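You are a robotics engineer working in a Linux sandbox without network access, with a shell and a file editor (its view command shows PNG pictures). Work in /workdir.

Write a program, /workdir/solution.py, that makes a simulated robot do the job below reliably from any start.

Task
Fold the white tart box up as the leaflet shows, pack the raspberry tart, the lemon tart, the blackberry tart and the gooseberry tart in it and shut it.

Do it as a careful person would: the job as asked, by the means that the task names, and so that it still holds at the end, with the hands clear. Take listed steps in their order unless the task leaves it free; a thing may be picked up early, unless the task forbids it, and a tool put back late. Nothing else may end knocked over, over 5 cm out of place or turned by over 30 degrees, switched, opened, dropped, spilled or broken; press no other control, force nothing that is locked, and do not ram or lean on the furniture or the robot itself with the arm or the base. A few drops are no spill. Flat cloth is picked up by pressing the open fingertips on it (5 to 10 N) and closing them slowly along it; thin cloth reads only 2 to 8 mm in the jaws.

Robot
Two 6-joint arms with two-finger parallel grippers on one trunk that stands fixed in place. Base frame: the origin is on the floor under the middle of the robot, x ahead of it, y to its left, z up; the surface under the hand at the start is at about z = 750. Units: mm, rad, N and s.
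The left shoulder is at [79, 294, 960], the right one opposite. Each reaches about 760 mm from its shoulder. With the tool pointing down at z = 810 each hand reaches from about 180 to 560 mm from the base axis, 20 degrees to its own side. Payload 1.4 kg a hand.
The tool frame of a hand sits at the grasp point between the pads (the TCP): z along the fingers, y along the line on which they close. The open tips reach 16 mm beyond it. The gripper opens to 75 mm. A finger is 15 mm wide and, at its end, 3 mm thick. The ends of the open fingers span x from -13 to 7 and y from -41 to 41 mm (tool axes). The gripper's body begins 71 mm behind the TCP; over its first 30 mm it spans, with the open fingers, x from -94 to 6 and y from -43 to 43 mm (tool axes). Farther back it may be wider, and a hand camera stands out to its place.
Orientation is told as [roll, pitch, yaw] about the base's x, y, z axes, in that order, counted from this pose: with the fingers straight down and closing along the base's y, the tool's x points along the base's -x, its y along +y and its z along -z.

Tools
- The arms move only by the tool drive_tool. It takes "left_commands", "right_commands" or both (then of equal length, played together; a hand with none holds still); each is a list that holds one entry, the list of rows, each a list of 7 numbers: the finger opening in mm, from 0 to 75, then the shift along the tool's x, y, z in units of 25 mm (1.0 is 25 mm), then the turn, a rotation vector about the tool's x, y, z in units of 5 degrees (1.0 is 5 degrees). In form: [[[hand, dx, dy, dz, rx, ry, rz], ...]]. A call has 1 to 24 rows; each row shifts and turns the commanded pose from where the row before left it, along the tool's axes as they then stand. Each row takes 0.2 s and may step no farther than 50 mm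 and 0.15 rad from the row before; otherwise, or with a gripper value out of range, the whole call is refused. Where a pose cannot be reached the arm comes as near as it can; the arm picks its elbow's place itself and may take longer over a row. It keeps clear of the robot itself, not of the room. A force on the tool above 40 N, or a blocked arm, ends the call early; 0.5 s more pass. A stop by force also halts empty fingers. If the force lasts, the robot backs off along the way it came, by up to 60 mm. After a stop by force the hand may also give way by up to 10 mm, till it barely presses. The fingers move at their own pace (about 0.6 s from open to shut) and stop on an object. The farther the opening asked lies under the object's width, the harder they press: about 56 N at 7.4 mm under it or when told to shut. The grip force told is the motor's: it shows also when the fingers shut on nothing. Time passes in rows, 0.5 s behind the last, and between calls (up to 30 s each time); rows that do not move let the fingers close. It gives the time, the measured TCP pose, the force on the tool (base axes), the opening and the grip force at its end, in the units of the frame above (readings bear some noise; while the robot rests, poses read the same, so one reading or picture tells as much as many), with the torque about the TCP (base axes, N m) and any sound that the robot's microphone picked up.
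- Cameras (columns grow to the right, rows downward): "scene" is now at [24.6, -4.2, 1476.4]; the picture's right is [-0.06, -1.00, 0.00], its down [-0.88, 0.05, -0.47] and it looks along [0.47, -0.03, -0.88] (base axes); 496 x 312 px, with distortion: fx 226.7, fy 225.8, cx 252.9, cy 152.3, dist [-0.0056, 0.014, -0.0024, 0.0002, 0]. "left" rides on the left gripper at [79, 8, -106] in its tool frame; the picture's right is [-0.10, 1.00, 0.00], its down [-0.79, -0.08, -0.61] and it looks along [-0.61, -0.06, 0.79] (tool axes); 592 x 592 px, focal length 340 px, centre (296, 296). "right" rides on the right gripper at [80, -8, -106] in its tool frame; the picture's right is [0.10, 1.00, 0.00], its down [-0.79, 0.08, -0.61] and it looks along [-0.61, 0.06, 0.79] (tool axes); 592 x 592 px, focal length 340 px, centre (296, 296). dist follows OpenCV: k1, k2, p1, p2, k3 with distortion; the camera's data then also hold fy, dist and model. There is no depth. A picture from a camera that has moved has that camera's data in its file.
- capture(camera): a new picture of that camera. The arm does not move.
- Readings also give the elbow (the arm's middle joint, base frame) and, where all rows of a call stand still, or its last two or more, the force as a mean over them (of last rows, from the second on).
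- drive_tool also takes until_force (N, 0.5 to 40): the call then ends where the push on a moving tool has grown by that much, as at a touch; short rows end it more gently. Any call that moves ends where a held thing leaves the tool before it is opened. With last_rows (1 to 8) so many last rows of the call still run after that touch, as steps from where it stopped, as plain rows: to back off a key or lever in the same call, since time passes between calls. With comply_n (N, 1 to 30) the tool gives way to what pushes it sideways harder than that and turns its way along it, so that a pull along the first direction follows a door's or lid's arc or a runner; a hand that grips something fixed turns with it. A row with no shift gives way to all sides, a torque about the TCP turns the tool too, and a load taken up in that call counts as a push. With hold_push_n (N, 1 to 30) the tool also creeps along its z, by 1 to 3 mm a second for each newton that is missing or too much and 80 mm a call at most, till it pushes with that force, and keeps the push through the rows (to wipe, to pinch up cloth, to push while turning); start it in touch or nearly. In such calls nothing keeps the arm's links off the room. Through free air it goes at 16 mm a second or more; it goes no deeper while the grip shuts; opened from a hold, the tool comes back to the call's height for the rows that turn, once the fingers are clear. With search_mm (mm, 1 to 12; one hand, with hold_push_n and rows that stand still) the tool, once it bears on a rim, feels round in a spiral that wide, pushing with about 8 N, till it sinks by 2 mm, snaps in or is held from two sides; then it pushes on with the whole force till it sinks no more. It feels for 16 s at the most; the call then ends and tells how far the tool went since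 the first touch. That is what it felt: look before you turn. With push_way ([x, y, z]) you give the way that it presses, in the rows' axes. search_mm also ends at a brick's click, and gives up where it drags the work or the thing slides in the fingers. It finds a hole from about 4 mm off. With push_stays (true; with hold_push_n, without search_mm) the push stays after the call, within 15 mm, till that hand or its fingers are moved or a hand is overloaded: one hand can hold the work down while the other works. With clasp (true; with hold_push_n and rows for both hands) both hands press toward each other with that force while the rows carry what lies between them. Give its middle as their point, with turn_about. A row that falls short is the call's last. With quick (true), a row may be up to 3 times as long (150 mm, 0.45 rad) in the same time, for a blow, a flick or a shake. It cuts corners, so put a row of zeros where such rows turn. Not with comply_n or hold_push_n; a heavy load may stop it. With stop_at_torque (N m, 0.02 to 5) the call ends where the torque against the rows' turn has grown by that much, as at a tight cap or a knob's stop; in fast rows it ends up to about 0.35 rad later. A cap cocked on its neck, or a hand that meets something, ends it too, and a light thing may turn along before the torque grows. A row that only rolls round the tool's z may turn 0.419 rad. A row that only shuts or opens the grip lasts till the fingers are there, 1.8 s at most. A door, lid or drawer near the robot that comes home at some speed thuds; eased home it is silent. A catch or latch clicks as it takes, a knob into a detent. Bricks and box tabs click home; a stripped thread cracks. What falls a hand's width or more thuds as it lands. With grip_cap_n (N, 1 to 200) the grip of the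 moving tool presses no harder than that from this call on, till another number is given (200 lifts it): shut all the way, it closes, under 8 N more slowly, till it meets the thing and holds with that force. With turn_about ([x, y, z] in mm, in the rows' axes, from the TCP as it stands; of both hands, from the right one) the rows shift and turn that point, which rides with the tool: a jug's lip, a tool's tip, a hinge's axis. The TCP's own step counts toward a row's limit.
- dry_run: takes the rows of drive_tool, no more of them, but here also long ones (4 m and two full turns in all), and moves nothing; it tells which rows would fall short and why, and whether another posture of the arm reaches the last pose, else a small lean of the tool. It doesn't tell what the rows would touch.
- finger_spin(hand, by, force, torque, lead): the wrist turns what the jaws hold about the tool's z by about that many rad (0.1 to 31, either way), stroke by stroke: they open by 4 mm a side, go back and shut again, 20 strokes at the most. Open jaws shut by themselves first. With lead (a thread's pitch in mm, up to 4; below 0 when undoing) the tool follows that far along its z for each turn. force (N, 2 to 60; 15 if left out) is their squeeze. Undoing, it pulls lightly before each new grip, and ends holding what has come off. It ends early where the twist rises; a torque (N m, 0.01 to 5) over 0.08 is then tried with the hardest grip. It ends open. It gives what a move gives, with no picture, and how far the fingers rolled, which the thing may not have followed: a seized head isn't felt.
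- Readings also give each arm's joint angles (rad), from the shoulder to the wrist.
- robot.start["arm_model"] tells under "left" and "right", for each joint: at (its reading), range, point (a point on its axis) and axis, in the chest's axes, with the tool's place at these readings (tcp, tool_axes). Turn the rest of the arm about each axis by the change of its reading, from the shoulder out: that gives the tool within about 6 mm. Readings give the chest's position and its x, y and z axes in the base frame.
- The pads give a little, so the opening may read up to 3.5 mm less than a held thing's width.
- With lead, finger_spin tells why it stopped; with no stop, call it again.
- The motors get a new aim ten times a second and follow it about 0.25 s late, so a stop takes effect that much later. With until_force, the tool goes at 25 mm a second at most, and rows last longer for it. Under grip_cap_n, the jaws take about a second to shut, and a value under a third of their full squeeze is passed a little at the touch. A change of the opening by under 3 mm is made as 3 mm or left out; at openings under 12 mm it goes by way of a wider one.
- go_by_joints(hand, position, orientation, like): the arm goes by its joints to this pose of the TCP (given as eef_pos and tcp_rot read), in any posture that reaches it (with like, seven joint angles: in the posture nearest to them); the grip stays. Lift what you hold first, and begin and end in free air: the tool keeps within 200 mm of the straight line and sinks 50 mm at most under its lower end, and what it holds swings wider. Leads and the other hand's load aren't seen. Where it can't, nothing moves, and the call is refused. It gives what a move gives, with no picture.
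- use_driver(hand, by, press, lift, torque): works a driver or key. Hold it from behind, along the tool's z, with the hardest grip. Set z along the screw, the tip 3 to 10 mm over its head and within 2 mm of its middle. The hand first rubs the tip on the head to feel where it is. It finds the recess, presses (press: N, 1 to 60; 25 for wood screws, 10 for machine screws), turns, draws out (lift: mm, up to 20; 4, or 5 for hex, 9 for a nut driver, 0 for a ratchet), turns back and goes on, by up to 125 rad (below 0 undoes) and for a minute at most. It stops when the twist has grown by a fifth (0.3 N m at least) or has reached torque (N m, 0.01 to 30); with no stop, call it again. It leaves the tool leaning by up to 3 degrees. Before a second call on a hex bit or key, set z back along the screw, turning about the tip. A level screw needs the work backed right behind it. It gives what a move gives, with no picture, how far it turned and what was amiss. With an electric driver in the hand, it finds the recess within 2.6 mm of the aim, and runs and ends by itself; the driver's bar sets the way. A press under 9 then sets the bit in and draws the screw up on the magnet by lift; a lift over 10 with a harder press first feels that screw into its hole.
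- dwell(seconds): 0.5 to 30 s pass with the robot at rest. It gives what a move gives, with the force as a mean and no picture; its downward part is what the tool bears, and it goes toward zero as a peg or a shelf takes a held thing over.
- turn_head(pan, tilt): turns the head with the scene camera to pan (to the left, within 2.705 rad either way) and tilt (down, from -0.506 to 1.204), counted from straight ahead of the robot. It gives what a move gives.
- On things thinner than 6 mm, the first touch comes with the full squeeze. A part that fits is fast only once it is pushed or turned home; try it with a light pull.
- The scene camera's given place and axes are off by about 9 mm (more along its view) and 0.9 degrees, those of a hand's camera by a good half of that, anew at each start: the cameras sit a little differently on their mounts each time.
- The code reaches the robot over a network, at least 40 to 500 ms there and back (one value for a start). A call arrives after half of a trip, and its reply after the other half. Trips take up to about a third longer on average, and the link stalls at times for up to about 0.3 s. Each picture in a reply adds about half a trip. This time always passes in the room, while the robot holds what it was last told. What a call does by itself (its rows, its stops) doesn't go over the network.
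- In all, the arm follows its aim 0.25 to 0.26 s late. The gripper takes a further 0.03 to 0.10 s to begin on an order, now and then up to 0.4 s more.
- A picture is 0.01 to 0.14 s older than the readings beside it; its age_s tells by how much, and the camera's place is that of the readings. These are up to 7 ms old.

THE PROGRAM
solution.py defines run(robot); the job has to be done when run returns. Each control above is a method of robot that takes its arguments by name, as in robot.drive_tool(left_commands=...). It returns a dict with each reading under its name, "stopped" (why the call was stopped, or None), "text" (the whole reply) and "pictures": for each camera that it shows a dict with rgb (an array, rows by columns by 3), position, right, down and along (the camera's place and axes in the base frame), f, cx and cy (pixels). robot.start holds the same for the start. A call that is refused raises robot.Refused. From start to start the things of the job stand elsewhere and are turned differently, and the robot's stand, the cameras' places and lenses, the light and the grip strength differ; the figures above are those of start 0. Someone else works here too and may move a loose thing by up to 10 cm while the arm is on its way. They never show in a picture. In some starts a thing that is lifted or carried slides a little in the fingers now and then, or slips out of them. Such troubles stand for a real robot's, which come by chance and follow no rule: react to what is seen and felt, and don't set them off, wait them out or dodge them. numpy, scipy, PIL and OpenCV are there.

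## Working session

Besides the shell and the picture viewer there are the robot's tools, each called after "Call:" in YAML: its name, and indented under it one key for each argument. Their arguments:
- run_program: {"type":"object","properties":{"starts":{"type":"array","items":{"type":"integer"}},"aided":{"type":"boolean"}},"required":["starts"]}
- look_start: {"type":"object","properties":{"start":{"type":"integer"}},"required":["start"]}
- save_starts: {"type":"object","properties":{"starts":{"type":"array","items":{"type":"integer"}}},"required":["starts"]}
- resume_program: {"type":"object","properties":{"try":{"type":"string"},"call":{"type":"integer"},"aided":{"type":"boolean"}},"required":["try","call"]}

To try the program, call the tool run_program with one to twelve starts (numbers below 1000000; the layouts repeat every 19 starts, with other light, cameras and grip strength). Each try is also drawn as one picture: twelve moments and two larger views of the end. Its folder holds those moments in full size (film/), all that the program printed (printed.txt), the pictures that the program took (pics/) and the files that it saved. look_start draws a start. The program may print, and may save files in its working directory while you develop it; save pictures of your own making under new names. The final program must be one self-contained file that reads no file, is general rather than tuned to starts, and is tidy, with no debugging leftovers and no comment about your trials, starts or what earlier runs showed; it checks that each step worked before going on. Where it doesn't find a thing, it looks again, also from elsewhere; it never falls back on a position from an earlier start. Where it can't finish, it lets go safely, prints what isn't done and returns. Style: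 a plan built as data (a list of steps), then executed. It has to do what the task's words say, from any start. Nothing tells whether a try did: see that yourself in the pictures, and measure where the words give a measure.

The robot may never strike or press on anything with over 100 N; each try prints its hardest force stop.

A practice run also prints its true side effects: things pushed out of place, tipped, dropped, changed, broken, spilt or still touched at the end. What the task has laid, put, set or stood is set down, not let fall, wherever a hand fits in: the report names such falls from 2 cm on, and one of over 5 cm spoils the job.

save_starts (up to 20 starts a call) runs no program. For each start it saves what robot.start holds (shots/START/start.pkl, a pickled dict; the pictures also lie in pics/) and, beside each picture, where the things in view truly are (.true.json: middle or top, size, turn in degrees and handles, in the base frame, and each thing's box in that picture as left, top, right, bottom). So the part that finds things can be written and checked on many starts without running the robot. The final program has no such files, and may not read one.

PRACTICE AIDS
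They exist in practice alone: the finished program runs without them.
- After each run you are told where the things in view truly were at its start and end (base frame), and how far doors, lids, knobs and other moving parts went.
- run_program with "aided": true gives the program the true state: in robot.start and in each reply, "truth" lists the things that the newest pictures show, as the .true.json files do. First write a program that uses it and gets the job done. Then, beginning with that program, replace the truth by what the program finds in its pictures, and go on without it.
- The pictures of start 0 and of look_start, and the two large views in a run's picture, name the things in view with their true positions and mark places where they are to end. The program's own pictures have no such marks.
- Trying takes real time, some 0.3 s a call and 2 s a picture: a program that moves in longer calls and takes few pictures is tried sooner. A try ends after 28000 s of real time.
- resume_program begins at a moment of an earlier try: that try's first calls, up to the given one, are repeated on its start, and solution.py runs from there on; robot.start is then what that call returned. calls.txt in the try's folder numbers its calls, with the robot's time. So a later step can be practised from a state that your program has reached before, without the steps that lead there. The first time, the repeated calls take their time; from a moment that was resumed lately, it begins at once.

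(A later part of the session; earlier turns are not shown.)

```bash
cd /workdir; sed -n 225,560p fin/8_steps.py
```

```text
def fold_ears(rig, ears):
    """Turns the ears in while the left hand keeps the blank from spinning."""
    ears, pins, hint = [ear for ear in ears if rig.shape[ear] < 60], [], (390, -260, 0)
    for x, heading, lean, roll in product((-55, 0, 55), range(45, 151, 15), (30, 45, 53), (90, 270)):
        spot = Pose((x, 174, 4.5), about(EZ, heading) @ about(EY, lean) @ attitude(roll))
        pins.append(Option("left", abs(x) / 30 + (lean > 50), [spot.but(shift=40 * EZ), spot]))
    holds = [ear_options(rig, ear) for ear in ears]
    helpers = [beside(rig, pins, choose(rig, options, [Frame(*hint)]), place=Frame(*hint)) for options in holds]
    arrange(rig, holds + helpers, hint)
    pinned = None
    for ear in ears:
        option = choose(rig, ear_options(rig, ear))
        grip, stages = option.detail
        spot = choose(rig, beside(rig, [one._replace(cost=-6) if one.poses is pinned else one for one in pins], option))
        if spot.poses is not pinned:
            rig.park("right")
            unpin(rig, "left")
            pin(rig, spot, 8)
            pinned = spot.poses
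        take(rig, option)
        lead(rig, "right", grip, stages[0], stages[3], 5.5)
        rig.pause(7)
        lead(rig, "right", grip, stages[3], stages[4], 6)
        leave(rig, "right", grip.on(stages[4]), 30)
        rig.shape = rig.shape.but({ear: stages[4][ear]})
    unpin(rig, "left")
    rig.inspect(dict.fromkeys(ears, (-14, 14)))


# ---------------------------------------------------------------- the front and back walls


def tipping(first, wall, top):
    """The hand's way as it tips the box. It bears down only once it is over the wall, lest the box turn in the jaws."""
    panel, poses = PANELS[wall], []
    for share in np.linspace(0, 1, top // 5 + 1):
        tilt = about(panel.axis, -top * share)
        lift, press = np.interp(share, (0, 0.1, 0.55, 0.8), (0, 7, 7, 0)), np.interp(share, (0.7, 0.95), (0, 6))
        poses.append(Pose(panel.hinge + tilt @ (first.tip - panel.hinge) + lift * EZ, tilt @ first.rotation, 0, -press * EZ))
    return poses


def tip_box(rig, wall, top, side_angle, rest, hint):
    """Creases a wall by tipping the box onto it against the table."""
    options, lying = [], Shape({name: rig.shape[name] for name in family("lid")[1:]})
    for option in side_options(rig, ["near side"], range(-50, 51, 5)):
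        grip = option.detail[0]
        path = tipping(grip.on(rig.shape.but({"near side": side_angle})), wall, top)
        lever = (PANELS[wall].hinge - path[0].tip) @ PANELS[wall].out
        if lever < 75 and lying.gap(path[-1].balls()) > 4:
            options.append(Option(option.hand, option.cost + (lever - 45) / 4,
                                  option.poses[:3] + path[3::3] + path[-1:], (grip, path)))
    hand, _, _, (grip, path) = take_side_to(rig, options, hint, 0.04)
    rig.go(hand, path[0], spin=3)
    rig.go(hand, *path[:len(path) // 2], spin=4, speed=10)
    rig.go(hand, *path[len(path) // 2:], spin=4, speed=10)
    rig.pause(8)
    rig.go(hand, *path[::-1], spin=5, speed=15)
    leave(rig, hand, grip.on(rig.shape))
    rig.shape = rig.shape.but({wall: rest})
    rig.inspect({wall: (0, 60)})


def on_inner_wall(wall, top, inner, depth):
    """A point on the outside of the inner wall, and the way into it, with the three front creases at these angles."""
    shape = Shape({"front wall": wall, "wall top": top, "inner wall": inner})
    return shape.point("inner wall", (0, PANELS["inner wall"].hinge[1] + depth, 0)), shape.places["inner wall"][0][:, 2]


def hemming(slope):
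    """The left hand with its fingers pointing down and by slope toward the box's back."""
    return about(EX, -slope) @ attitude(0, 22)


def softening(wall):
    """The shut fingers raise the front wall, bend the wall top over the ears and draw it back to bend it further."""
    poses = []
    for *place, slope, force, down in (
            (wall - 10, 0, 0, 22, 50, 0, 0), (wall + 8, 1, 1, 24, 50, 1, 0), (68, 3, 3, 28, 50, 2, 0),
            (90, 6, 5, 30, 50, 2, 0), (90, 32, 10, 30, 45, 2, 0), (88, 58, 12, 28, 40, 2, 0), (80, 80, 10, 26, 35, 0, 4),
            (65, 95, 7, 26, 35, 0, 5), (50, 106, 4, 26, 35, 0, 6), (38, 114, 2, 26, 35, 0, 6)):
        spot, inward = on_inner_wall(*place)
        poses.append(Pose(spot - 2 * inward, hemming(slope), 0, force * inward - down * EZ))
    return [poses[0].but(shift=(0, 35, 60)), poses[0].but(shift=(0, 30, 12))] + poses


def closing():
    """The lower finger stands the front wall up; only then the upper one turns the inner wall down past the ears."""
    def pose(y, z, slope, width, force):
        return Pose((0, y, z) - hemming(slope)[:, 1] * width / 2, hemming(slope), width, -force * EY)

    poses = [pose(*row) for row in ((175, 34, 60, 50, 0), (145, 27, 60, 50, 0), (112, 29, 60, 50, 1), (93, 31, 58, 50, 2))]
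    for top, inner, depth, height in ((64, 2, 28, 31), (78, 3, 28, 31), (90, 8, 28, 30), (90, 32, 32, 24), (90, 58, 39, 16)):
        _, inside, above = on_inner_wall(90, top, inner, depth)[0] - (0, 93, height)
        poses.append(pose(93, height, np.degrees(np.arctan2(above, -inside)), np.hypot(inside, above), 1.5))
    return poses


def seat_tabs(rig, pinched):
    """Pinches the double wall. Rolling the jaws one way lifts the tabs over the base, and the other way sinks them."""
    rig.go("left", pinched, speed=2)
    rig.go("left", pinched.but(width=0), rest=4)
    for slope in (4, 12):
        if rig.width("left") > 13:
            rig.go("left", Pose(pinched.tip, hemming(slope)), spin=3, rest=3)
    doubled = rig.width("left") < 15
    rig.go("left", Pose(pinched.tip, hemming(-6)), spin=3, rest=10)
    for squeeze, lower in ((25, 0), (15, 0), (10, 1), (7, 2), (4, 3)):
        rig.go("left", pinched.but(width=0, shift=-lower * EZ), rest=5, cap=squeeze)
    rig.go("left", pinched.but(width=16, shift=-lower * EZ), rest=2, cap=200)
    rig.go("left", pinched.but(width=60), rest=2)
    rig.go("left", pinched.but(width=60, shift=58 * EZ), speed=12)
    if doubled and rig.clicks < 2:
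        top = pinched.but(tip=(0, 88, 51), width=4)
        rig.go("left", top.but(shift=12 * EZ), rest=3)
        rig.go("left", top, *(top.but(push=(0, sideways, -10)) for sideways in (0, 3, -3, 3, 0)), top, speed=4)
    rig.go("left", pinched.but(width=60, shift=83 * EZ), speed=12)


def hem(rig):
    """Turns the wall top and the inner wall over the ears and pinches them down until both tabs click."""
    soften, close = softening(min(rig.shape["front wall"], 50)), closing()
    pinched = Pose((0, 88, 16), hemming(-3), 12)
    work = Option("left", 0, soften + close + [pinched, pinched.but(shift=70 * EZ)])
    spots = [Pose((0, y, CARD), about(EX, lean) @ attitude(yaw))
             for y, yaw, lean in product((-45, -25), range(0, 360, 45), (0, 15, 30))]
    pins = [Option("right", 40 * (1 + spot.rotation[2, 2]), [spot.but(shift=75 * EZ), spot])
            for spot in spots if rig.shape.gap(spot.balls()[6:], ["base"]) > 10]
    arrange(rig, [[work], pins], (380, -185, -10), 0.08)
    rig.park("left")
    pin(rig, choose(rig, beside(rig, pins, work)), 12)
    if rig.shape["front wall"] > 75:
        rig.travel("left", pinched.but(width=50, shift=60 * EZ))
        rig.go("left", pinched.but(width=50), speed=8, cap=200)
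    else:
        if rig.shape["wall top"] < 35:
            rig.travel("left", soften[0])
            rig.go("left", *soften[1:3], speed=8, cap=200)
            rig.go("left", *soften[3:], speed=4)
            rig.pause(7)
            free = soften[-1].but(push=np.zeros(3))
            rig.go("left", free, free.but(shift=(0, 15, 25)), free.but(shift=(0, 45, 40)), speed=6)
            rig.shape = rig.shape.but({"front wall": 44, "wall top": 66})
            rig.go("left", close[0].but(shift=15 * EZ), close[0], speed=12)
        else:
            rig.travel("left", close[0])
        rig.go("left", close[1], speed=8, cap=200)
        rig.go("left", *close[2:4], speed=4)
        rig.go("left", *close[4:], speed=3, spin=3)
        rig.pause(2)
    rig.shape = rig.shape.but(dict.fromkeys(("front wall", "far front ear", "near front ear", *SIDES), 89.5)
                              | {"wall top": 81, "inner wall": 99})
    seat_tabs(rig, pinched)
    unpin(rig, "right", 80)
    if rig.clicks < 2:
        raise Trouble("the tabs have not both clicked")


# ---------------------------------------------------------------- the lid's wings and flap

WINGS = {"near wing": (410, -170, 12), "far wing": (410, -150, -70)}
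WING_PIN = 45


def raise_back_wall(rig):
    tip_box(rig, "back wall", 90, 90, 30, (380, -100, -10))


def fold_flap(rig, name, top, hint):
    """Takes a wing or the flap by its faces, in the air, and turns it to the angle top."""
    shape, options = rig.shape, []
    toward_flap = np.sign(PANELS[name].axis @ -EY)
    alongs = [toward_flap * along for along in (-30, -5, 20, 40)] if toward_flap else (-45, 0, 45)
    candidates = grips(name, alongs, range(-60, 61, 12), 18)
    for ahead, raised in product((0, 15, 30), (-8, 0, 15, 30)):
        first = shape.but({name: shape[name] + ahead})
        last = shape.but({name: top + 4, "back wall": shape["back wall"] + raised})
        stages = [first, blend(first, last, 0.5), last, shape.but({name: max(rest_after(top), first[name])})]
        options += grip_options(shape, candidates, stages, 72, ahead / 8 + abs(raised) / 6)
    arrange(rig, [options], hint, 0.015, BASE)
    option = choose(rig, options)
    grip, stages = option.detail
    rig.park("left")
    take(rig, option)
    lead(rig, "right", grip, stages[0], stages[2], 5)
    rig.pause(8)
    lead(rig, "right", grip, stages[2], stages[3], 7)
    leave(rig, "right", grip.on(stages[3]), 30)
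    rig.shape = rig.shape.but({name: rest_after(top)})
    rig.inspect({name: (0, max(rest_after(top), shape[name]) + 14)})


def start_wing(rig, name):
    fold_flap(rig, name, 116, WINGS[name])


def laying_flat(shape, pinch):
    """The way of open jaws that come down astride a wing and lay the lid on the table."""
    low, inner_tip, flat = pinch.pose(WING_PIN, 0, 75), pinch.pose(WING_PIN, 0, 0).tip, lid_laid_flat(shape)
    poses = [low.but(shift=blend(shape, flat, share).point("lid", inner_tip) - inner_tip) for share in (0, 0.4, 0.7, 1)]
    return [poses[0].but(shift=62 * EZ), poses[0].but(shift=12 * EZ)] + poses


def pressing(pinch, angle, press=9):
    """The jaws' way as they fold a wing flat. Its edge keeps sliding toward the finger's tip, or it would lock there."""
    reach = [(now, np.interp(now, (65, 90, 110, 125), (23, 19, 15, 14))) for now in np.linspace(angle, 125, 7)]
    spans = [pinch.span(WING_PIN, now, overlap) for now, overlap in reach]
    spans += [pinch.span(WING_PIN, now, 0, 27) for now in (137, 149, 161, 172)]
    return [pinch.pose(WING_PIN, roll, width, press=press + np.interp(width, (25, 35), (4, 0)))
            for roll, width in [(0, 75), (spans[0][0], 75)] + spans]


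def rocking_options(rig, grip):
    """Ways to raise the lid by its wing. With the lid flat the box rocks onto its back wall, and it may stay so."""
    standing, options = rig.shape.but({grip.name: 92}), []
    stages = [blend(lid_laid_flat(standing), standing, share) for share in np.linspace(0, 1, 5)]
    for lean in range(-36, 37, 6):
        poses = [Grip(grip.name, grip.along, 10, lean, grip.flip).on(stage) for stage in stages]
        if stages[0].gap(poses[0].but(width=40).balls()[12:], [grip.name]) > 5:
            options.append(Option("right", abs(lean - grip.lean) / 6, poses + [poses[-1].back(55)]))
    return options


def press_wing(rig, name):
    """One finger pins the lid to the table; the other leads the wing nearly flat onto it, so that it stays in."""
    if rig.shape[name] < 48:
        start_wing(rig, name)
    options, flat = [], lid_laid_flat(rig.shape)
    for grip in grips(name, (-25, 0, 25), range(-24, 25, 12)):
        pinch = Pinch(grip)
        poses = laying_flat(rig.shape, pinch)[:3] + pressing(pinch, min(rig.shape[name], 90) - 4)
        gap = min(shape.gap(np.array([pose.balls()[12:] for pose in part]), [name]).min()
                  for shape, part in ((rig.shape, poses[:3]), (flat, poses[3:])))
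        if gap > 3:
            options.append(Option("right", abs(grip.along) / 12 + abs(grip.lean) / 6 + max(0, 12 - gap) / 2, poses, pinch))
    hint, ground = (400, -110, -10), np.r_[BASE, [PANELS[name].hinge * [0.8, 1.1, 0]]]
    rocks = rocking_options(rig, choose(rig, options, [Frame(*hint)]).detail.grip)
    arrange(rig, [options, rocks], hint, 0.01, ground)
    hand, _, poses, pinch = choose(rig, options)
    rocking = choose(rig, rocking_options(rig, pinch.grip)).poses
    rig.park(OTHER[hand])
    rig.travel(hand, poses[0])
    down = laying_flat(rig.expect_box(hand), pinch)
    rig.go(hand, *down[:2], speed=10, rest=1, cap=200)
    rig.settle(hand)
    rig.go(hand, *down[2:], speed=8)
    with suppress(Trouble):
        rig.go(hand, poses[3], speed=3, rest=1)
        lacking = (16, 12, 20)[rig.attempt % 3] - rig.reply[hand + "_contact_force"][2]
        path = pressing(pinch, min(rig.shape[name], 90) - 4, 9 + np.clip(lacking / 2, -3, 3))
        rig.go(hand, *path, speed=2, spin=2)
        rig.pause(7)
        rig.go(hand, *path[:1:-1], speed=4, spin=5)
    rig.go(hand, down[-1], speed=4, spin=5)
    rig.go(hand, rocking[0].but(width=40), speed=8, spin=5)
    rig.go(hand, rocking[0].but(width=20), rocking[0], rest=3)
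    rig.go(hand, *rocking[1:-1], speed=8, spin=4)
    leave(rig, hand, rocking[-2])
    rig.shape = rig.shape.but({name: 100})
    rig.inspect({name: (0, 116)})


# ---------------------------------------------------------------- the tarts

SLOTS = {"raspberry": (34, -36), "lemon": (-34, -36), "blackberry": (34, 32), "gooseberry": (-34, 32)}
TART_LEANS = (0, 10, 20, 28, 36)
TART_GRIP, TART_JAWS = 2.5, 43  # The jaws stop at this force, and in any case at this opening.
OVER_WALL, SHUTTING_PLACE = 67, (410, -130, 0)


def at_tart(middle, yaw, lean, width):
    """The fingers on both sides of a tart's rim."""
    rotation = attitude(yaw, lean)
    return Pose(np.r_[middle[:2], RIM] + rotation @ [3, 0, 10], rotation, width)


def tart_options(rig, middle, others, width):
    """Ways to stand round a tart, clear of the card and of the other tarts; the details are the leans."""
    choices = list(product(range(0, 360, 15), TART_LEANS))
    poses = [at_tart(middle, yaw, lean, width) for yaw, lean in choices]
    balls = np.array([pose.balls() for pose in poses])
    gaps = np.minimum(rig.shape.gap(balls + [0, 0, 5, 0]), rig.shape.gap(balls + [0, 0, 25, 0]))
    for other in others:
        beside_it = np.maximum(np.linalg.norm(balls[..., :2] - other[:2], axis=-1) - TART_RADIUS, 0)
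        gaps = np.minimum(gaps, (np.hypot(beside_it, np.maximum(balls[..., 2] - RIM - 2, 0)) - balls[..., 3]).min(-1))
    return [Option(hand, max(0, 9 - gap) + lean / 10, [pose.but(shift=OVER_WALL * EZ), pose], lean)
            for (_, lean), pose, gap in zip(choices, poses, gaps) for hand in HANDS if gap > -1]


def pick_options(rig, name):
    """Ways to take a tart where it is, each with all that speaks against it."""
    tarts = {other: rig.box.local(middle) for other, middle in rig.all_tarts().items()}
    middle = tarts.pop(name)
    options = tart_options(rig, middle, tarts.values(), 74) or tart_options(rig, middle, tarts.values(), 62)
    if not options:
        raise Trouble(f"there is no room round the {name} tart")
    outward = middle - rig.box.local(rig.sheet.origin)
    outward /= np.linalg.norm(outward[:2])
    high = rig.comfort([rig.box], [option._replace(poses=option.poses[:1]) for option in options], 5)[0]
    comfort = np.minimum(high, rig.comfort([rig.box], options, -30)[0])
    return [option._replace(cost=option.cost + AT_EASE - min(room, AT_EASE)
                            + 6 * abs(np.prod(outward @ option.poses[1].rotation @ [[0, 1], [1, 0], [0, 0]])))
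            for option, room in zip(options, comfort)]


def place_options(rig, name, picks):
    """Ways to set a tart in its place, each burdened with the best way to take it with that hand and lean."""
    others = [rig.packed.get(other, np.r_[SLOTS[other], RIM]) for other in SLOTS
              if other in rig.packed or list(SLOTS).index(other) < list(SLOTS).index(name)]
    shifts = plan_grid((0, 0), 8, 2, RIM).reshape(-1, 3)
    spots = shifts + np.r_[SLOTS[name], 0]
    crowding = sum(np.maximum(0, 66 - np.linalg.norm(spots - other, axis=1)) ** 2 for other in others)
    spot = spots[(crowding + 0.4 * (shifts ** 2).sum(1)).argmin()]
    burden = {(option.hand, option.detail): option.cost for option in sorted(picks, key=lambda option: -option.cost)}
    return [option._replace(cost=option.cost + burden[option.hand, option.detail])
            for option in tart_options(rig, spot, others, 62) if burden.get((option.hand, option.detail), np.inf) < 30]


def route(pick, place):
    """The way of a tart: low over the table, and just over the wall near the box."""
    poses = [pick.toward(place, share) for share in np.linspace(0, 1, 12)]
    return [pose.but(width=TART_JAWS, shift=EZ * np.interp(np.abs(pose.tip[:2]).max(), (140, 180), (OVER_WALL, 34)))
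            for pose in poses]


def best_route(rig, name):
    picks = pick_options(rig, name)
    places = place_options(rig, name, picks)
    if not places:
        raise Trouble(f"the {name} tart is out of reach")
    options = []
    for i in np.argsort(-rig.worth([rig.box], places)[0])[:12]:
        place = places[i]
        alike = sorted((pick for pick in picks if (pick.hand, pick.detail) == (place.hand, place.detail)),
```

```bash
cd /workdir; cat fin/7_holds.py
```

```text
# ---------------------------------------------------------------- holding and placing the box

GRIP_DEPTH = 27
ON_TABLE = np.array([(x, y, 0) for x, y in oblong(-90, 90, -120, 120)])
BASE = np.array([(x, y, 0) for x, y in oblong(-75, 75, -90, 70)])


class Grip:
    """A hold on a panel's faces: where along its crease, how far from it, the fingers' lean and which way round."""

    def __init__(self, name, along, depth, lean, flip):
        panel = PANELS[name]
        self.name, self.along, self.depth, self.lean, self.flip = name, along, depth, lean, flip
        self.tip = panel.hinge + panel.axis * along + panel.out * depth
        ahead, across = -panel.out * cos(lean) - panel.axis * sin(lean), EZ * flip
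        self.rotation = np.c_[np.cross(across, ahead), across, ahead]

    def on(self, shape, width=0, press=0):
        return Pose(shape.point(self.name, self.tip), shape.places[self.name][0] @ self.rotation, width, -press * EZ)

    def around(self, shape, held, width):
        """Open jaws that stand as for the shape held, but with the panel as it is between them."""
        panel = PANELS[self.name]
        middle = self.tip + panel.out * (panel.length - self.depth) / 2
        return self.on(held, width).but(shift=shape.point(self.name, middle) - held.point(self.name, middle))


def grips(name, alongs, leans, depth=GRIP_DEPTH):
    return [Grip(name, along, depth, lean, flip) for along, lean, flip in product(alongs, leans, (1, -1))]


def blend(first, last, share):
    return Shape({name: first[name] + (last[name] - first[name]) * share for name in PANELS})


def lid_laid_flat(shape):
    return shape.but(dict.fromkeys(HINGES, 0))


def grip_options(shape, candidates, stages, width, cost=0.0, hand="right"):
    """Ways to take a panel and lead it through the stages; each has the poses to come, to hold and to leave."""
    name = candidates[0].name
    paths = []
    for grip in candidates:
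        around = grip.around(shape, stages[0], width)
        paths.append([around.back(55), around] + [grip.on(stage) for stage in stages] + [grip.on(stages[-1], 34).back(45)])
    balls = np.array([[pose.balls() for pose in path] for path in paths])
    coming = np.minimum(shape.gap(balls[:, :2]).min(1), shape.gap((balls[:, 0] + 2 * balls[:, 1]) / 3))
    holding = np.min([stage.gap(balls[:, 2 + i], family(name)) for i, stage in enumerate(stages)], 0)
    return [Option(hand, cost + abs(grip.lean) % 90 / 25 + abs(grip.along) / 40 + max(0, 10 - before) + 2 * max(0, 3 - after),
                   path, (grip, stages))
            for grip, path, before, after in zip(candidates, paths, coming, holding) if before > 2 and after > -3]


def choose(rig, options, places=None):
    if not options:
        raise Trouble("there is no room for the hand")
    return options[rig.worth(places or [rig.box], options).min(0).argmax()]


def take(rig, option):
    """Takes hold of a panel, and checks that the card is in the jaws."""
    hand, grip, (hover, around, held), planned = option.hand, option.detail[0], option.poses[:3], rig.shape
    rig.travel(hand, hover)
    seen = rig.expect_box(hand)
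    rig.arms[hand].offset = rig.arms[hand].offset - rig.box.rotation @ (grip.on(seen).tip - grip.on(planned).tip)
    rig.go(hand, hover, around, speed=10)
    rig.go(hand, around.but(width=20), around.but(width=20), around.toward(held, 0.3).but(width=14),
           around.toward(held, 0.6).but(width=0), held, speed=8, rest=4, cap=200)
    for squeeze in (45, 34):
        if rig.reply[hand + "_gripper_force"] < 30:
            rig.go(hand, held, rest=3, cap=squeeze)
    if not 1.0 < rig.width(hand) < 6.0:
        raise Trouble(f"the {grip.name} is not in the jaws")
    rig.arms[hand].holding = True


def leave(rig, hand, pose, width=40):
    rig.go(hand, pose, speed=15)
    rig.arms[hand].holding = False
    rig.go(hand, pose.but(width=14), pose.but(width=width), pose.but(width=width), pose.but(width=width).back(55), speed=15)


def lead(rig, hand, grip, first, last, step, press=0):
    """Turns the panel in the jaws from one shape of the card to another."""
    count = int(abs(last[grip.name] - first[grip.name]) / step) + 2
    rig.go(hand, *(grip.on(blend(first, last, share), press=press) for share in np.linspace(0, 1, count)), speed=15)


def between(first, last, share):
    return Frame(*(first.values + (last.values - first.values) * share))


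def carry(rig, hand, place):
    """Slides the box to a place by the wall that is in the jaws."""
    if place.distance(rig.box) > 1:
        held = rig.goal(hand).but(push=np.zeros(3))
        path = [held.seen_from(rig.box, between(rig.box, place, share)) for share in np.linspace(0.2, 1, 5)]
        rig.go(hand, *path, speed=12, spin=3, rest=1)
        rig.box = place


def free_space(rig, places, ground):
    """How clear of other things the card lies at each place, and how far these points of it are on the table."""
    points = np.r_[rig.shape.edges()[0][::4], lid_laid_flat(rig.shape).edges()[0][2::4]]
    balls = np.array([np.c_[place.world(points), np.zeros(len(points))] for place in places])
    depth = rig.room.depth[rig.room.cells(np.array([place.world(ground) for place in places]))].min(1)
    return np.min([rig.room.gap(balls) - 8, body_gap(balls), depth], 0)


def best_place(rig, demands, hint, pull=0.02, ground=ON_TABLE):
    """A place for the box at which each list of options has a good one: where it is, or else near the hint."""
    if not all(demands):
        raise Trouble("there is no room for the hand")
    hint = Frame(*hint)
    places = [Frame(*(hint.values + change))
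              for change in product(spread_of(120, 15), spread_of(175, 25), spread_of(40, 8))]
    space = free_space(rig, places, ground)
    losses = pull * np.array([place.distance(hint) for place in places]) + np.interp(space, (-100, 0, 12), (336, 12, 0))

    def worth(place):
        worths = [rig.worth([place], options).max() for options in demands]
        return min(worths) + 0.1 * (np.mean(worths) - min(worths))

    def scraping(place):
        on_the_way = free_space(rig, [between(rig.box, place, share) for share in np.linspace(0, 1, 9)], ground)
        return 3 * max(0, min(on_the_way[0], on_the_way[-1], 6) - on_the_way.min())

    bound = min(AT_EASE - min(option.cost for option in options) for options in demands)
    off_table = max(0, -rig.room.depth[rig.room.cells(rig.box.world(ground))].min())
    best, top = rig.box, worth(rig.box) - pull * rig.box.distance(hint) - 3 * off_table + 5
    for i in np.argsort(losses)[:1500]:
        if bound - losses[i] <= top:
            break
        if (score := worth(places[i]) - losses[i]) > top and (score := score - scraping(places[i])) > top:
            best, top = places[i], score
    return best


def side_options(rig, sides, leans=range(-40, 41, 20)):
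    """Ways to take the box by a side wall that stands."""
    depth, options = GRIP_DEPTH + 8 * bool(rig.packed), []
    for side in sides:
        if rig.shape[side] > 30:
            options += grip_options(rig.shape, grips(side, (-45, -20, 0, 20, 45), leans, depth),
                                    [rig.shape.but({side: 90})], 56, abs(rig.shape[side] - 90) / 10)
    return options


def let_side_go(rig, hand, grip):
    """Opens the jaws on a side wall while they follow it to where it springs."""
    if rig.shape[grip.name] > 70:
        return leave(rig, hand, grip.on(rig.shape))
    rig.arms[hand].holding = False
    held, around = rig.goal(hand), grip.around(rig.shape, rig.shape.but({grip.name: 90}), 50)
    rig.go(hand, *(held.toward(around, share).but(width=width) for share, width in ((0.3, 0), (0.6, 6), (0.9, 10), (1, 14))),
           around, around, around.back(45), speed=15)


def bring(rig, place):
    """Moves the box to a place, with a new hold on the way if need be."""
    for _ in range(3):
        if place.distance(rig.box) < 20:
            return
        options = side_options(rig, SIDES)
        options += [option._replace(hand="left", cost=option.cost + 6) for option in options]
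        for share in (1, 0.65, 0.35):
            goal = between(rig.box, place, share)
            option = choose(rig, options, [rig.box, goal])
            if rig.comfort([rig.box, goal], [option]).min() > 4:
                break
        rig.park(OTHER[option.hand])
        take(rig, option)
        carry(rig, option.hand, goal)
        let_side_go(rig, option.hand, option.detail[0])
        rig.inspect({})


def arrange(rig, demands, hint, pull=0.02, ground=ON_TABLE):
    bring(rig, best_place(rig, demands, hint, pull, ground))


def take_side_to(rig, options, hint, pull=0.02):
    """Takes a side wall and slides the box by it to where the option goes well; gives that option."""
    place = best_place(rig, [options], hint, pull)
    there = rig.worth([place], options)[0]
    here = rig.worth([rig.box], [option._replace(poses=option.poses[:3]) for option in options])[0]
    if np.minimum(here, there).max() < min(there.max() - 4, 8):
        bring(rig, place)
        here = rig.worth([rig.box], [option._replace(poses=option.poses[:3]) for option in options])[0]
    option = options[np.minimum(here, there).argmax()]
    rig.park(OTHER[option.hand])
    take(rig, option)
    carry(rig, option.hand, place)
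    return option


def beside(rig, options, busy, part=slice(None), place=None):
    """The options, burdened by how near they come to the other arm while that goes through the option busy."""
    theirs = rig.arm_balls(busy, place).reshape(-1, 4)
    return [option._replace(cost=option.cost + max(0, 45 - gap_between(rig.arm_balls(option, place)[part], theirs).min()))
            for option in options]


def pin(rig, option, force):
    """Holds the card down with the finger tips."""
    hover, spot = option.poses
    if np.linalg.norm(rig.goal(option.hand).tip - spot.tip) > 12 or not rig.goal(option.hand).push.any():
        unpin(rig, option.hand)
        rig.travel(option.hand, hover)
        rig.go(option.hand, spot.but(shift=15 * EZ), speed=15)
        rig.go(option.hand, spot, spot.but(push=-force * EZ), speed=6, rest=1)


def unpin(rig, hand, lift=45):
    if rig.goal(hand).push.any():
        pose = rig.goal(hand).but(push=np.zeros(3))
        rig.go(hand, pose, pose.but(shift=lift * EZ), speed=12)
```

```bash
cd /workdir; cat fin/6_rig.py
```

```text
# ---------------------------------------------------------------- moving and looking

# One way to do something: the hand, what speaks against it, its poses in the box frame, and the details.
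Option = namedtuple("Option", "hand cost poses detail", defaults=[None])
BULK = np.array([(79, 0, -112, 21), (-78, -28, -80, 17), (-78, 28, -80, 17), (-10, -28, -80, 17), (-10, 28, -80, 17),
                 (-44, 0, -112, 31), (-44, 0, -166, 42), (-3, -10, -54, 10), (-3, 10, -54, 10), (-84, -10, -60, 11),
                 (-84, 10, -60, 11), (1, -3, 12, 5), (1, 3, 12, 5)], float)
PARKED = {hand: Pose((230, y, 180), attitude(0), 75) for hand, y in zip(HANDS, (400, -400))}
WAYS_OUT = (0, 40), (40, 0), (0, 90), (50, 50), (90, 0), (90, 60), (140, 0), (140, 80)
AT_EASE, SAFE_GAP, BODY_MARGIN = 20.0, 35.0, 34.0


def fill(start, path, speed, spin):
    """The path with so many more poses that no row is longer than speed (mm) or spin (degrees)."""
    poses = []
    for pose in path:
        push = np.linalg.norm(pose.push - start.push)
        length = max((np.linalg.norm(pose.tip - start.tip) + push) / speed, push / 4,
                     np.degrees(np.linalg.norm(rotvec(start.rotation.T @ pose.rotation))) / spin)
        count = max(1, int(np.ceil(length - 1e-3)))
        poses += [start.toward(pose, (i + 1) / count) for i in range(count)]
        start = pose
    return poses


def joint_path(postures):
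    def count(a, b):
        return int(np.abs((b - a) * [1, 1, 1, 0.55, 0.55, 0.5]).max() / 0.06) + 2

    return np.concatenate([np.linspace(a, b, count(a, b))[1:] for a, b in zip(postures, postures[1:])])


class Rig:
    """Moves the hands in the box frame, and keeps track of the box."""

    def __init__(self, robot):
        self.robot, self.reply = robot, robot.start
        self.arms = {hand: Arm(robot.start, hand) for hand in HANDS}
        self.box, self.shape, self.other_shapes, self.room = Frame(400, -100, 0), Shape({}), [], None
        self.eye, self.last_views, self.tints, self.clicks = None, {}, {}, 0
        self.sheet, self.tarts, self.packed, self.attempt = None, {}, {}, 0

    def all_tarts(self):
        """Where the tarts were last seen, in the base frame; the packed ones go with the box."""
        return self.tarts | {name: self.box.world(middle) for name, middle in self.packed.items()}

    def for_arm(self, hand, pose):
        """A pose of the box frame as the arm's model has to take it."""
        return pose.seen_from(WORLD, self.box).but(shift=-self.arms[hand].offset)

    def in_box(self, hand, pose):
        return pose.but(shift=self.arms[hand].offset).seen_from(self.box, WORLD)

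    def goal(self, hand):
        return self.in_box(hand, self.arms[hand].goal)

    def width(self, hand):
        return self.reply[hand + "_width"]

    def joints(self, hand):
        """The joints' angles, less what the hand's push has bent them by."""
        arm = self.arms[hand]
        q = arm.joints(self.reply)
        return q - arm.chain.effort(q, arm.goal.push) * Chain.HIDDEN_GIVE

    def where(self, hand):
        """The pose that the hand has got to."""
        return self.in_box(hand, self.arms[hand].pose_at(self.joints(hand), self.width(hand)))

    def lag(self, hand):
        """How far the finger tips are held back from their goal."""
        return np.linalg.norm(self.where(hand).tip - self.goal(hand).tip)

    def call(self, control, **arguments):
        try:
            self.reply = {**self.reply, **getattr(self.robot, control)(**arguments)}
        except self.robot.Refused as refusal:
            raise Trouble(f"{control} was refused: {refusal}") from refusal
        self.clicks += sum(line.count("click") for line in self.reply["text"].split("\n") if line.startswith("heard"))

    def pause(self, seconds):
        self.call("dwell", seconds=seconds)

    def go(self, hand, *path, speed=35.0, spin=6.5, rest=0, cap=None):
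        """Takes a hand through poses; it rests for so many rows at the end. cap limits the grip from now on."""
        arm = self.arms[hand]
        poses = fill(arm.goal, [self.for_arm(hand, pose) for pose in path], speed, spin)
        rows = arm.rows_for(poses + poses[-1:] * rest)
        while rows:
            extra, arm.cap = ({}, arm.cap) if cap in (None, arm.cap) else ({"grip_cap_n": cap}, cap)
            before = self.reply
            self.call("drive_tool", **{hand + "_commands": [[row for row, _ in rows[:24]]]}, **extra)
            stop = self.reply["stopped"]
            short = re.search(rf"{hand} hand out of reach(?:.*short by ([\d.]+) mm and ([\d.]+) rad)?", self.reply["text"])
            done = int(re.search(r"row (\d+)", stop)[1]) if stop and "row" in stop else min(len(rows), 24)
            (arm.q, arm.lead, arm.sent, arm.goal), rows = rows[done - 1][1], rows[done:]
            if stop:
                self.restore(OTHER[hand], before)
            if stop or short:
                with suppress(Trouble):
                    self.call("go_by_joints", hand=hand, position=list(self.reply[hand + "_eef_pos"]),
                              orientation=list(self.reply[hand + "_tcp_rot"]), like=list(self.reply[hand + "_joint angles"]))
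                arm.take_over(self.reply, arm.goal.width)
                if stop and (arm.holding or "left the tool" not in stop):
                    raise Trouble(stop)
                if short and not (short[1] and float(short[1]) < 4 and float(short[2]) < 0.1):
                    raise Trouble(f"the {hand} arm is in the robot's own way")
                rows = arm.rows_for([state[-1] for _, state in rows] or poses[-1:] * bool(stop))
            if arm.holding and self.width(hand) < 0.8:
                raise Trouble(f"the {hand} hand has lost its hold")

    def restore(self, hand, before):
        """A stop leaves the resting hand slack as well; if it was pressing, it presses again."""
        arm, goal = self.arms[hand], self.goal(hand)
        arm.take_over(before, goal.width)
        if goal.push.any():
            self.go(hand, goal)

    def settle(self, hand, axes=(1, 1, 0), within=1.5):
        """Shifts the command until the tips rest at their goal despite the joints' friction."""
        arm = self.arms[hand]
        for _ in range(2):
            miss = (self.goal(hand).tip - self.where(hand).tip) * axes
            if np.linalg.norm(miss) > within:
                arm.trim = np.clip(arm.trim + 0.7 * self.box.rotation @ miss, -12, 12)
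                self.go(hand, self.goal(hand))

    def gap(self, balls):
        """How far balls of the base frame are from the things and from the card, in any shape that it may have."""
        local = np.concatenate([self.box.local(balls[..., :3]), balls[..., 3:]], -1)
        gaps = np.min([shape.gap(local) for shape in (self.shape, *self.other_shapes)], 0)
        return np.minimum(gaps, self.room.gap(balls)) if self.room else gaps

    def clearance(self, hand, postures, width):
        """The share of a safe distance that the arm keeps on a way; that distance grows from what its ends have."""
        postures = np.r_[[self.arms[hand].q], postures]
        other, balls = self.arms[OTHER[hand]], self.arms[hand].balls(postures, width)
        own = np.minimum(gap_between(balls, other.balls(other.q, other.goal.width)), body_gap(balls[:, :-7]))
        gaps, growth = np.minimum(self.gap(balls), 3.2 * (own - 21)), 6 * np.arange(len(postures))
        safe = np.minimum(np.minimum(gaps[0] + growth, gaps[-1] + growth[::-1]), SAFE_GAP)
        return 1 - ((safe - gaps) / (np.maximum(safe, 0) + 10)).max()

    def detour(self, hand, way, width):
        """Bends a way that passes close to something, by trial, till it keeps clearer; gives it and its clearance."""
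        arm, chance, widest = self.arms[hand], np.random.default_rng(0), self.clearance(hand, way, width)
        knots = np.r_[[arm.q], way][np.linspace(0, len(way), 5).round().astype(int)]
        for _ in range(250):
            tried = knots + np.outer((0, *chance.random(3), 0), chance.normal(0, 0.15, 6))
            if widest < 0.7 and (arm.chain.room(tried) >= np.minimum(arm.chain.room(knots), 0.15)).all():
                if (share := self.clearance(hand, joint_path(tried), width)) > widest + 0.01:
                    knots, way, widest = tried, joint_path(tried), share
        return way, widest

    def travel(self, hand, pose, least=0.15):
        """Takes a hand through free air, by the shortest of several ways that keeps clear of everything."""
        arm = self.arms[hand]
        last = arm.solve(self.for_arm(hand, pose))
        if last is None:
            raise Trouble(f"the {hand} hand cannot reach far enough")
        if np.abs(last - arm.q).max() > 0.5:
            arm.offset, arm.trim = np.zeros(3), np.zeros(3)

        def exits(end, q):
            raised = [arm.solve(end.back(back).but(shift=EZ * up), q) for back, up in WAYS_OUT]
            return [[q]] + [[q, high] for high in raised if high is not None and arm.chain.room(high) > 0.03]

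        ways = []
        for out, home in product(exits(arm.goal, arm.q), exits(self.for_arm(hand, pose), last)):
            middles = (out[-1] + home[-1]) / 2 - np.outer((0.2, 0.45, 0.7), (0, 0.8, 0.3, -1.1, 0, 0))
            ways += [joint_path(out + middle + home[::-1])
                     for middle in [[]] + [[q] for q in middles if arm.chain.room(q) > 0.04]]
        best, widest, width = None, -np.inf, max(arm.goal.width, pose.width)
        for way in sorted(ways, key=len):
            share = self.clearance(hand, way, width)
            best, widest = (way, share) if share > widest + 0.02 else (best, widest)
            if widest > 0.85:
                break
        if widest < 0.6:
            best, widest = self.detour(hand, best, width)
        self.note_gap(hand, widest)
        if widest < least:
            raise Trouble(f"there is no clear way for the {hand} hand")
        path = [self.in_box(hand, arm.pose_at(q, arm.goal.width if i < 2 else pose.width)) for i, q in enumerate(best)]
        self.go(hand, *path[:-1], pose, speed=42, spin=8)

    def note_gap(self, hand, gap):
        pass

    def is_parked(self, hand):
        return np.linalg.norm(self.arms[hand].goal.tip - PARKED[hand].tip) < 15

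    def park(self, *hands):
        for hand in hands:
            if not self.is_parked(hand):
                self.travel(hand, PARKED[hand].seen_from(self.box, WORLD), -np.inf)

    def comfort(self, places, options, margin=15):
        """For each place of the box and each option, the least room (mm, or half degrees) left to the arm."""
        count = max(len(option.poses) for option in options)
        paths = [(option.poses + option.poses[-1:] * count)[:count] for option in options]
        tips = np.array([[pose.tip for pose in path] for path in paths])
        rotations = np.array([[pose.rotation for pose in path] for path in paths])
        bulk = np.tile(BULK, tips.shape[:2] + (1, 1))
        bulk[..., -6:, 1] += np.multiply.outer([[pose.width for pose in path] for path in paths], [-0.5, 0.5] * 3)
        result = np.empty((len(places), len(options)))
        for hand, arm in self.arms.items():
            own = np.array([option.hand == hand for option in options])
            for i, place in enumerate(places if own.any() else []):
                rotation = place.rotation @ rotations[own]
                position = place.world(tips[own]) - rotation @ TIP
                q = arm.chain.postures(position, rotation) - arm.errors[:6]
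                true, read = placed(bulk[own], position, rotation), placed(bulk[own], *arm.chain.forward(q)[:2])
                result[i, own] = np.min([2 * np.degrees(arm.chain.room(q)), self.room.gap(true) - margin,
                                         body_gap(read) - BODY_MARGIN - 3 * self.attempt], (0, 2))
        return result

    def arm_balls(self, option, place=None):
        """The balls of an arm at each pose of an option."""
        arm, poses = self.arms[option.hand], [pose.seen_from(WORLD, place or self.box) for pose in option.poses]
        rotations = np.array([pose.rotation for pose in poses])
        q = arm.chain.postures(WORLD.world([pose.tip for pose in poses]) - rotations @ TIP, rotations)
        return arm.balls(q - arm.errors[:6], max(pose.width for pose in poses))

    def worth(self, places, options, margin=15):
        """How good the options are at each place. A new attempt weighs them a little differently."""
        whims = [min(self.attempt, 2) * np.sin(99 * self.attempt * (option.poses[0].rotation @ [1, 2, 3]).sum()) ** 2
                 for option in options]
        costs = np.array([option.cost for option in options]) + 2 * np.array(whims)
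        return np.minimum(self.comfort(places, options, margin), AT_EASE) - costs

    def view(self, camera):
        """A new picture, with its camera where the calibration has it and the arms masked."""
        self.call("capture", camera=camera)
        view = View(self.reply["pictures"][camera])
        for hand, arm in self.arms.items():
            if hand == camera:
                view.pose = arm.camera_on(*arm.true_pose(self.joints(hand)), arm.errors)
                view.hide(arm.balls(self.joints(hand), self.width(hand))[:22] + [0, 0, 0, 1.5])
                view.hide(np.r_[self.arms[hand].true_pose(self.joints(hand))[0], 0.8 * self.width(hand) * arm.holding][None])
                view.hidden[450:] = True
                self.last_views[hand] = copy(view)
        if camera == "scene" and self.eye:
            view.pose, view.spread = self.eye, np.repeat([0.004, 1.5], 3)
        for hand in set(HANDS) - {camera}:
            view.hide(self.arms[hand].cover(self.joints(hand), self.width(hand)))
        view.grade(self.room.is_wood if self.room else before_robot, self.tints.get(camera))
        return view

    def sight(self, hand, reach=25, swing=6, unsure=None):
        """Finds the box, and the unsure creases' angles, in a hand's picture; corrects the hand by it."""
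        view, arm = self.view(hand), self.arms[hand]
        fit = locate(view, self.box, self.shape, reach, swing, unsure or {})
        tip = WORLD.world(arm.pose_at(self.joints(hand), 0).tip)
        arm.offset = fit.pose[0] + fit.pose[1] @ view.pose[1].T @ (tip - view.pose[0]) - tip
        self.box, self.shape = fit.box, fit.shape

    def glance(self, hand, reach=15, swing=4):
        """A sighting from nearby, where too little may show to trust its angles; gives the shape seen, if any."""
        known = self.shape
        with suppress(Trouble):
            self.sight(hand, reach, swing)
            seen, self.shape = self.shape, known
            return seen
        return None

    def expect_box(self, hand):
        """The glance before a hand goes in. Only after two failed attempts does it go in without seeing the box."""
        seen = self.glance(hand, 25, 6)
        if not seen and self.attempt < 2:
            raise Trouble("the box is not where it should be")
        return self.shape.but({hinge: seen[hinge] for hinge in HINGES if seen})

    def vantages(self, hand, unsure):
        """Poses from which this hand's camera can measure the unsure creases, each with the doubt that it leaves."""
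        target = np.mean([self.shape.point(name, PANELS[name].hinge) for name in unsure] + [np.zeros(3)], 0)
        options, arm, rated = [], self.arms[hand], []
        distances = (310, 400, 470) if self.other_shapes else (310, 400)
        for yaw, (lean, slant), far in product(range(0, 360, 30), ((-10, 40), (5, 22), (10, 35), (30, 20)), distances):
            rotation = attitude(yaw, lean)
            tip = target - rotation @ (far * np.array([-sin(slant), 0, cos(slant)]) + CAMERA)
            options.append(Option(hand, 0, [Pose(tip, rotation, 75)]))
        for option, comfort in zip(options, self.comfort([self.box], options)[0]):
            if comfort > 8 and self.gap(self.arm_balls(option))[0] > SAFE_GAP + 8:
                view, pose = copy(self.last_views[hand]), option.poses[0].seen_from(WORLD, self.box)
                view.pose = arm.camera_on(WORLD.world(pose.tip) - pose.rotation @ TIP, pose.rotation, arm.errors)
                view.back(self.room.is_wood)
                view.dark = view.hidden
                doubts, length = Fit(view, self.box, self.shape, [30, 30, 8], dict.fromkeys(unsure, 10.0)).foresee()
                cost = doubts[2:].sum() + doubts[:2].sum() / 4 + 1500 / (length + 1)
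                rated.append(Option(hand, cost + np.linalg.norm(pose.tip - arm.goal.tip) / 400, option.poses, view))
        return [option._replace(cost=option.cost + ambiguity(option.detail, self.box, self.shape, unsure))
                for option in sorted(rated, key=lambda option: option.cost)[:12]]

    def inspect(self, unsure, reach=45, swing=12):
        """Measures the box's place and creases from a good viewpoint; tries another if that shows too little."""
        options = sorted((option for hand in HANDS for option in self.vantages(hand, unsure)),
                         key=lambda option: option.cost)
        for hand, _, (pose,), _ in options[:1] + options[3:4]:
            self.park(OTHER[hand])
            with suppress(Trouble):
                self.travel(hand, pose)
                return self.sight(hand, reach, swing, unsure)
        self.survey(unsure)

    def survey(self, unsure=None, reach=140, swing=35):
        """Finds the box and maps the table with the head's camera, with both hands out of the way."""
        self.park(*HANDS)
        view = self.view("scene")
        fit = locate(view, self.box, self.shape, reach, swing, unsure or {})
        self.box, self.room = fit.box, Room(view, fit.box, fit.shape)
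        self.shape = self.shape.but({name: fit.shape[name] for name in unsure or ()})
        if self.sheet is not None:
            self.sheet = self.room.find_sheet(view, self.sheet)
            self.sort_things()
        return view

    def sort_things(self):
        self.room.sort_things(self.sheet, [middle for name, middle in self.tarts.items() if name not in self.packed])


def before_robot(points):
    """A part of the room that is likely to be table."""
    return (np.abs(points[..., 0] - 440) < 120) & (np.abs(points[..., 1] + 180) < 280)
```

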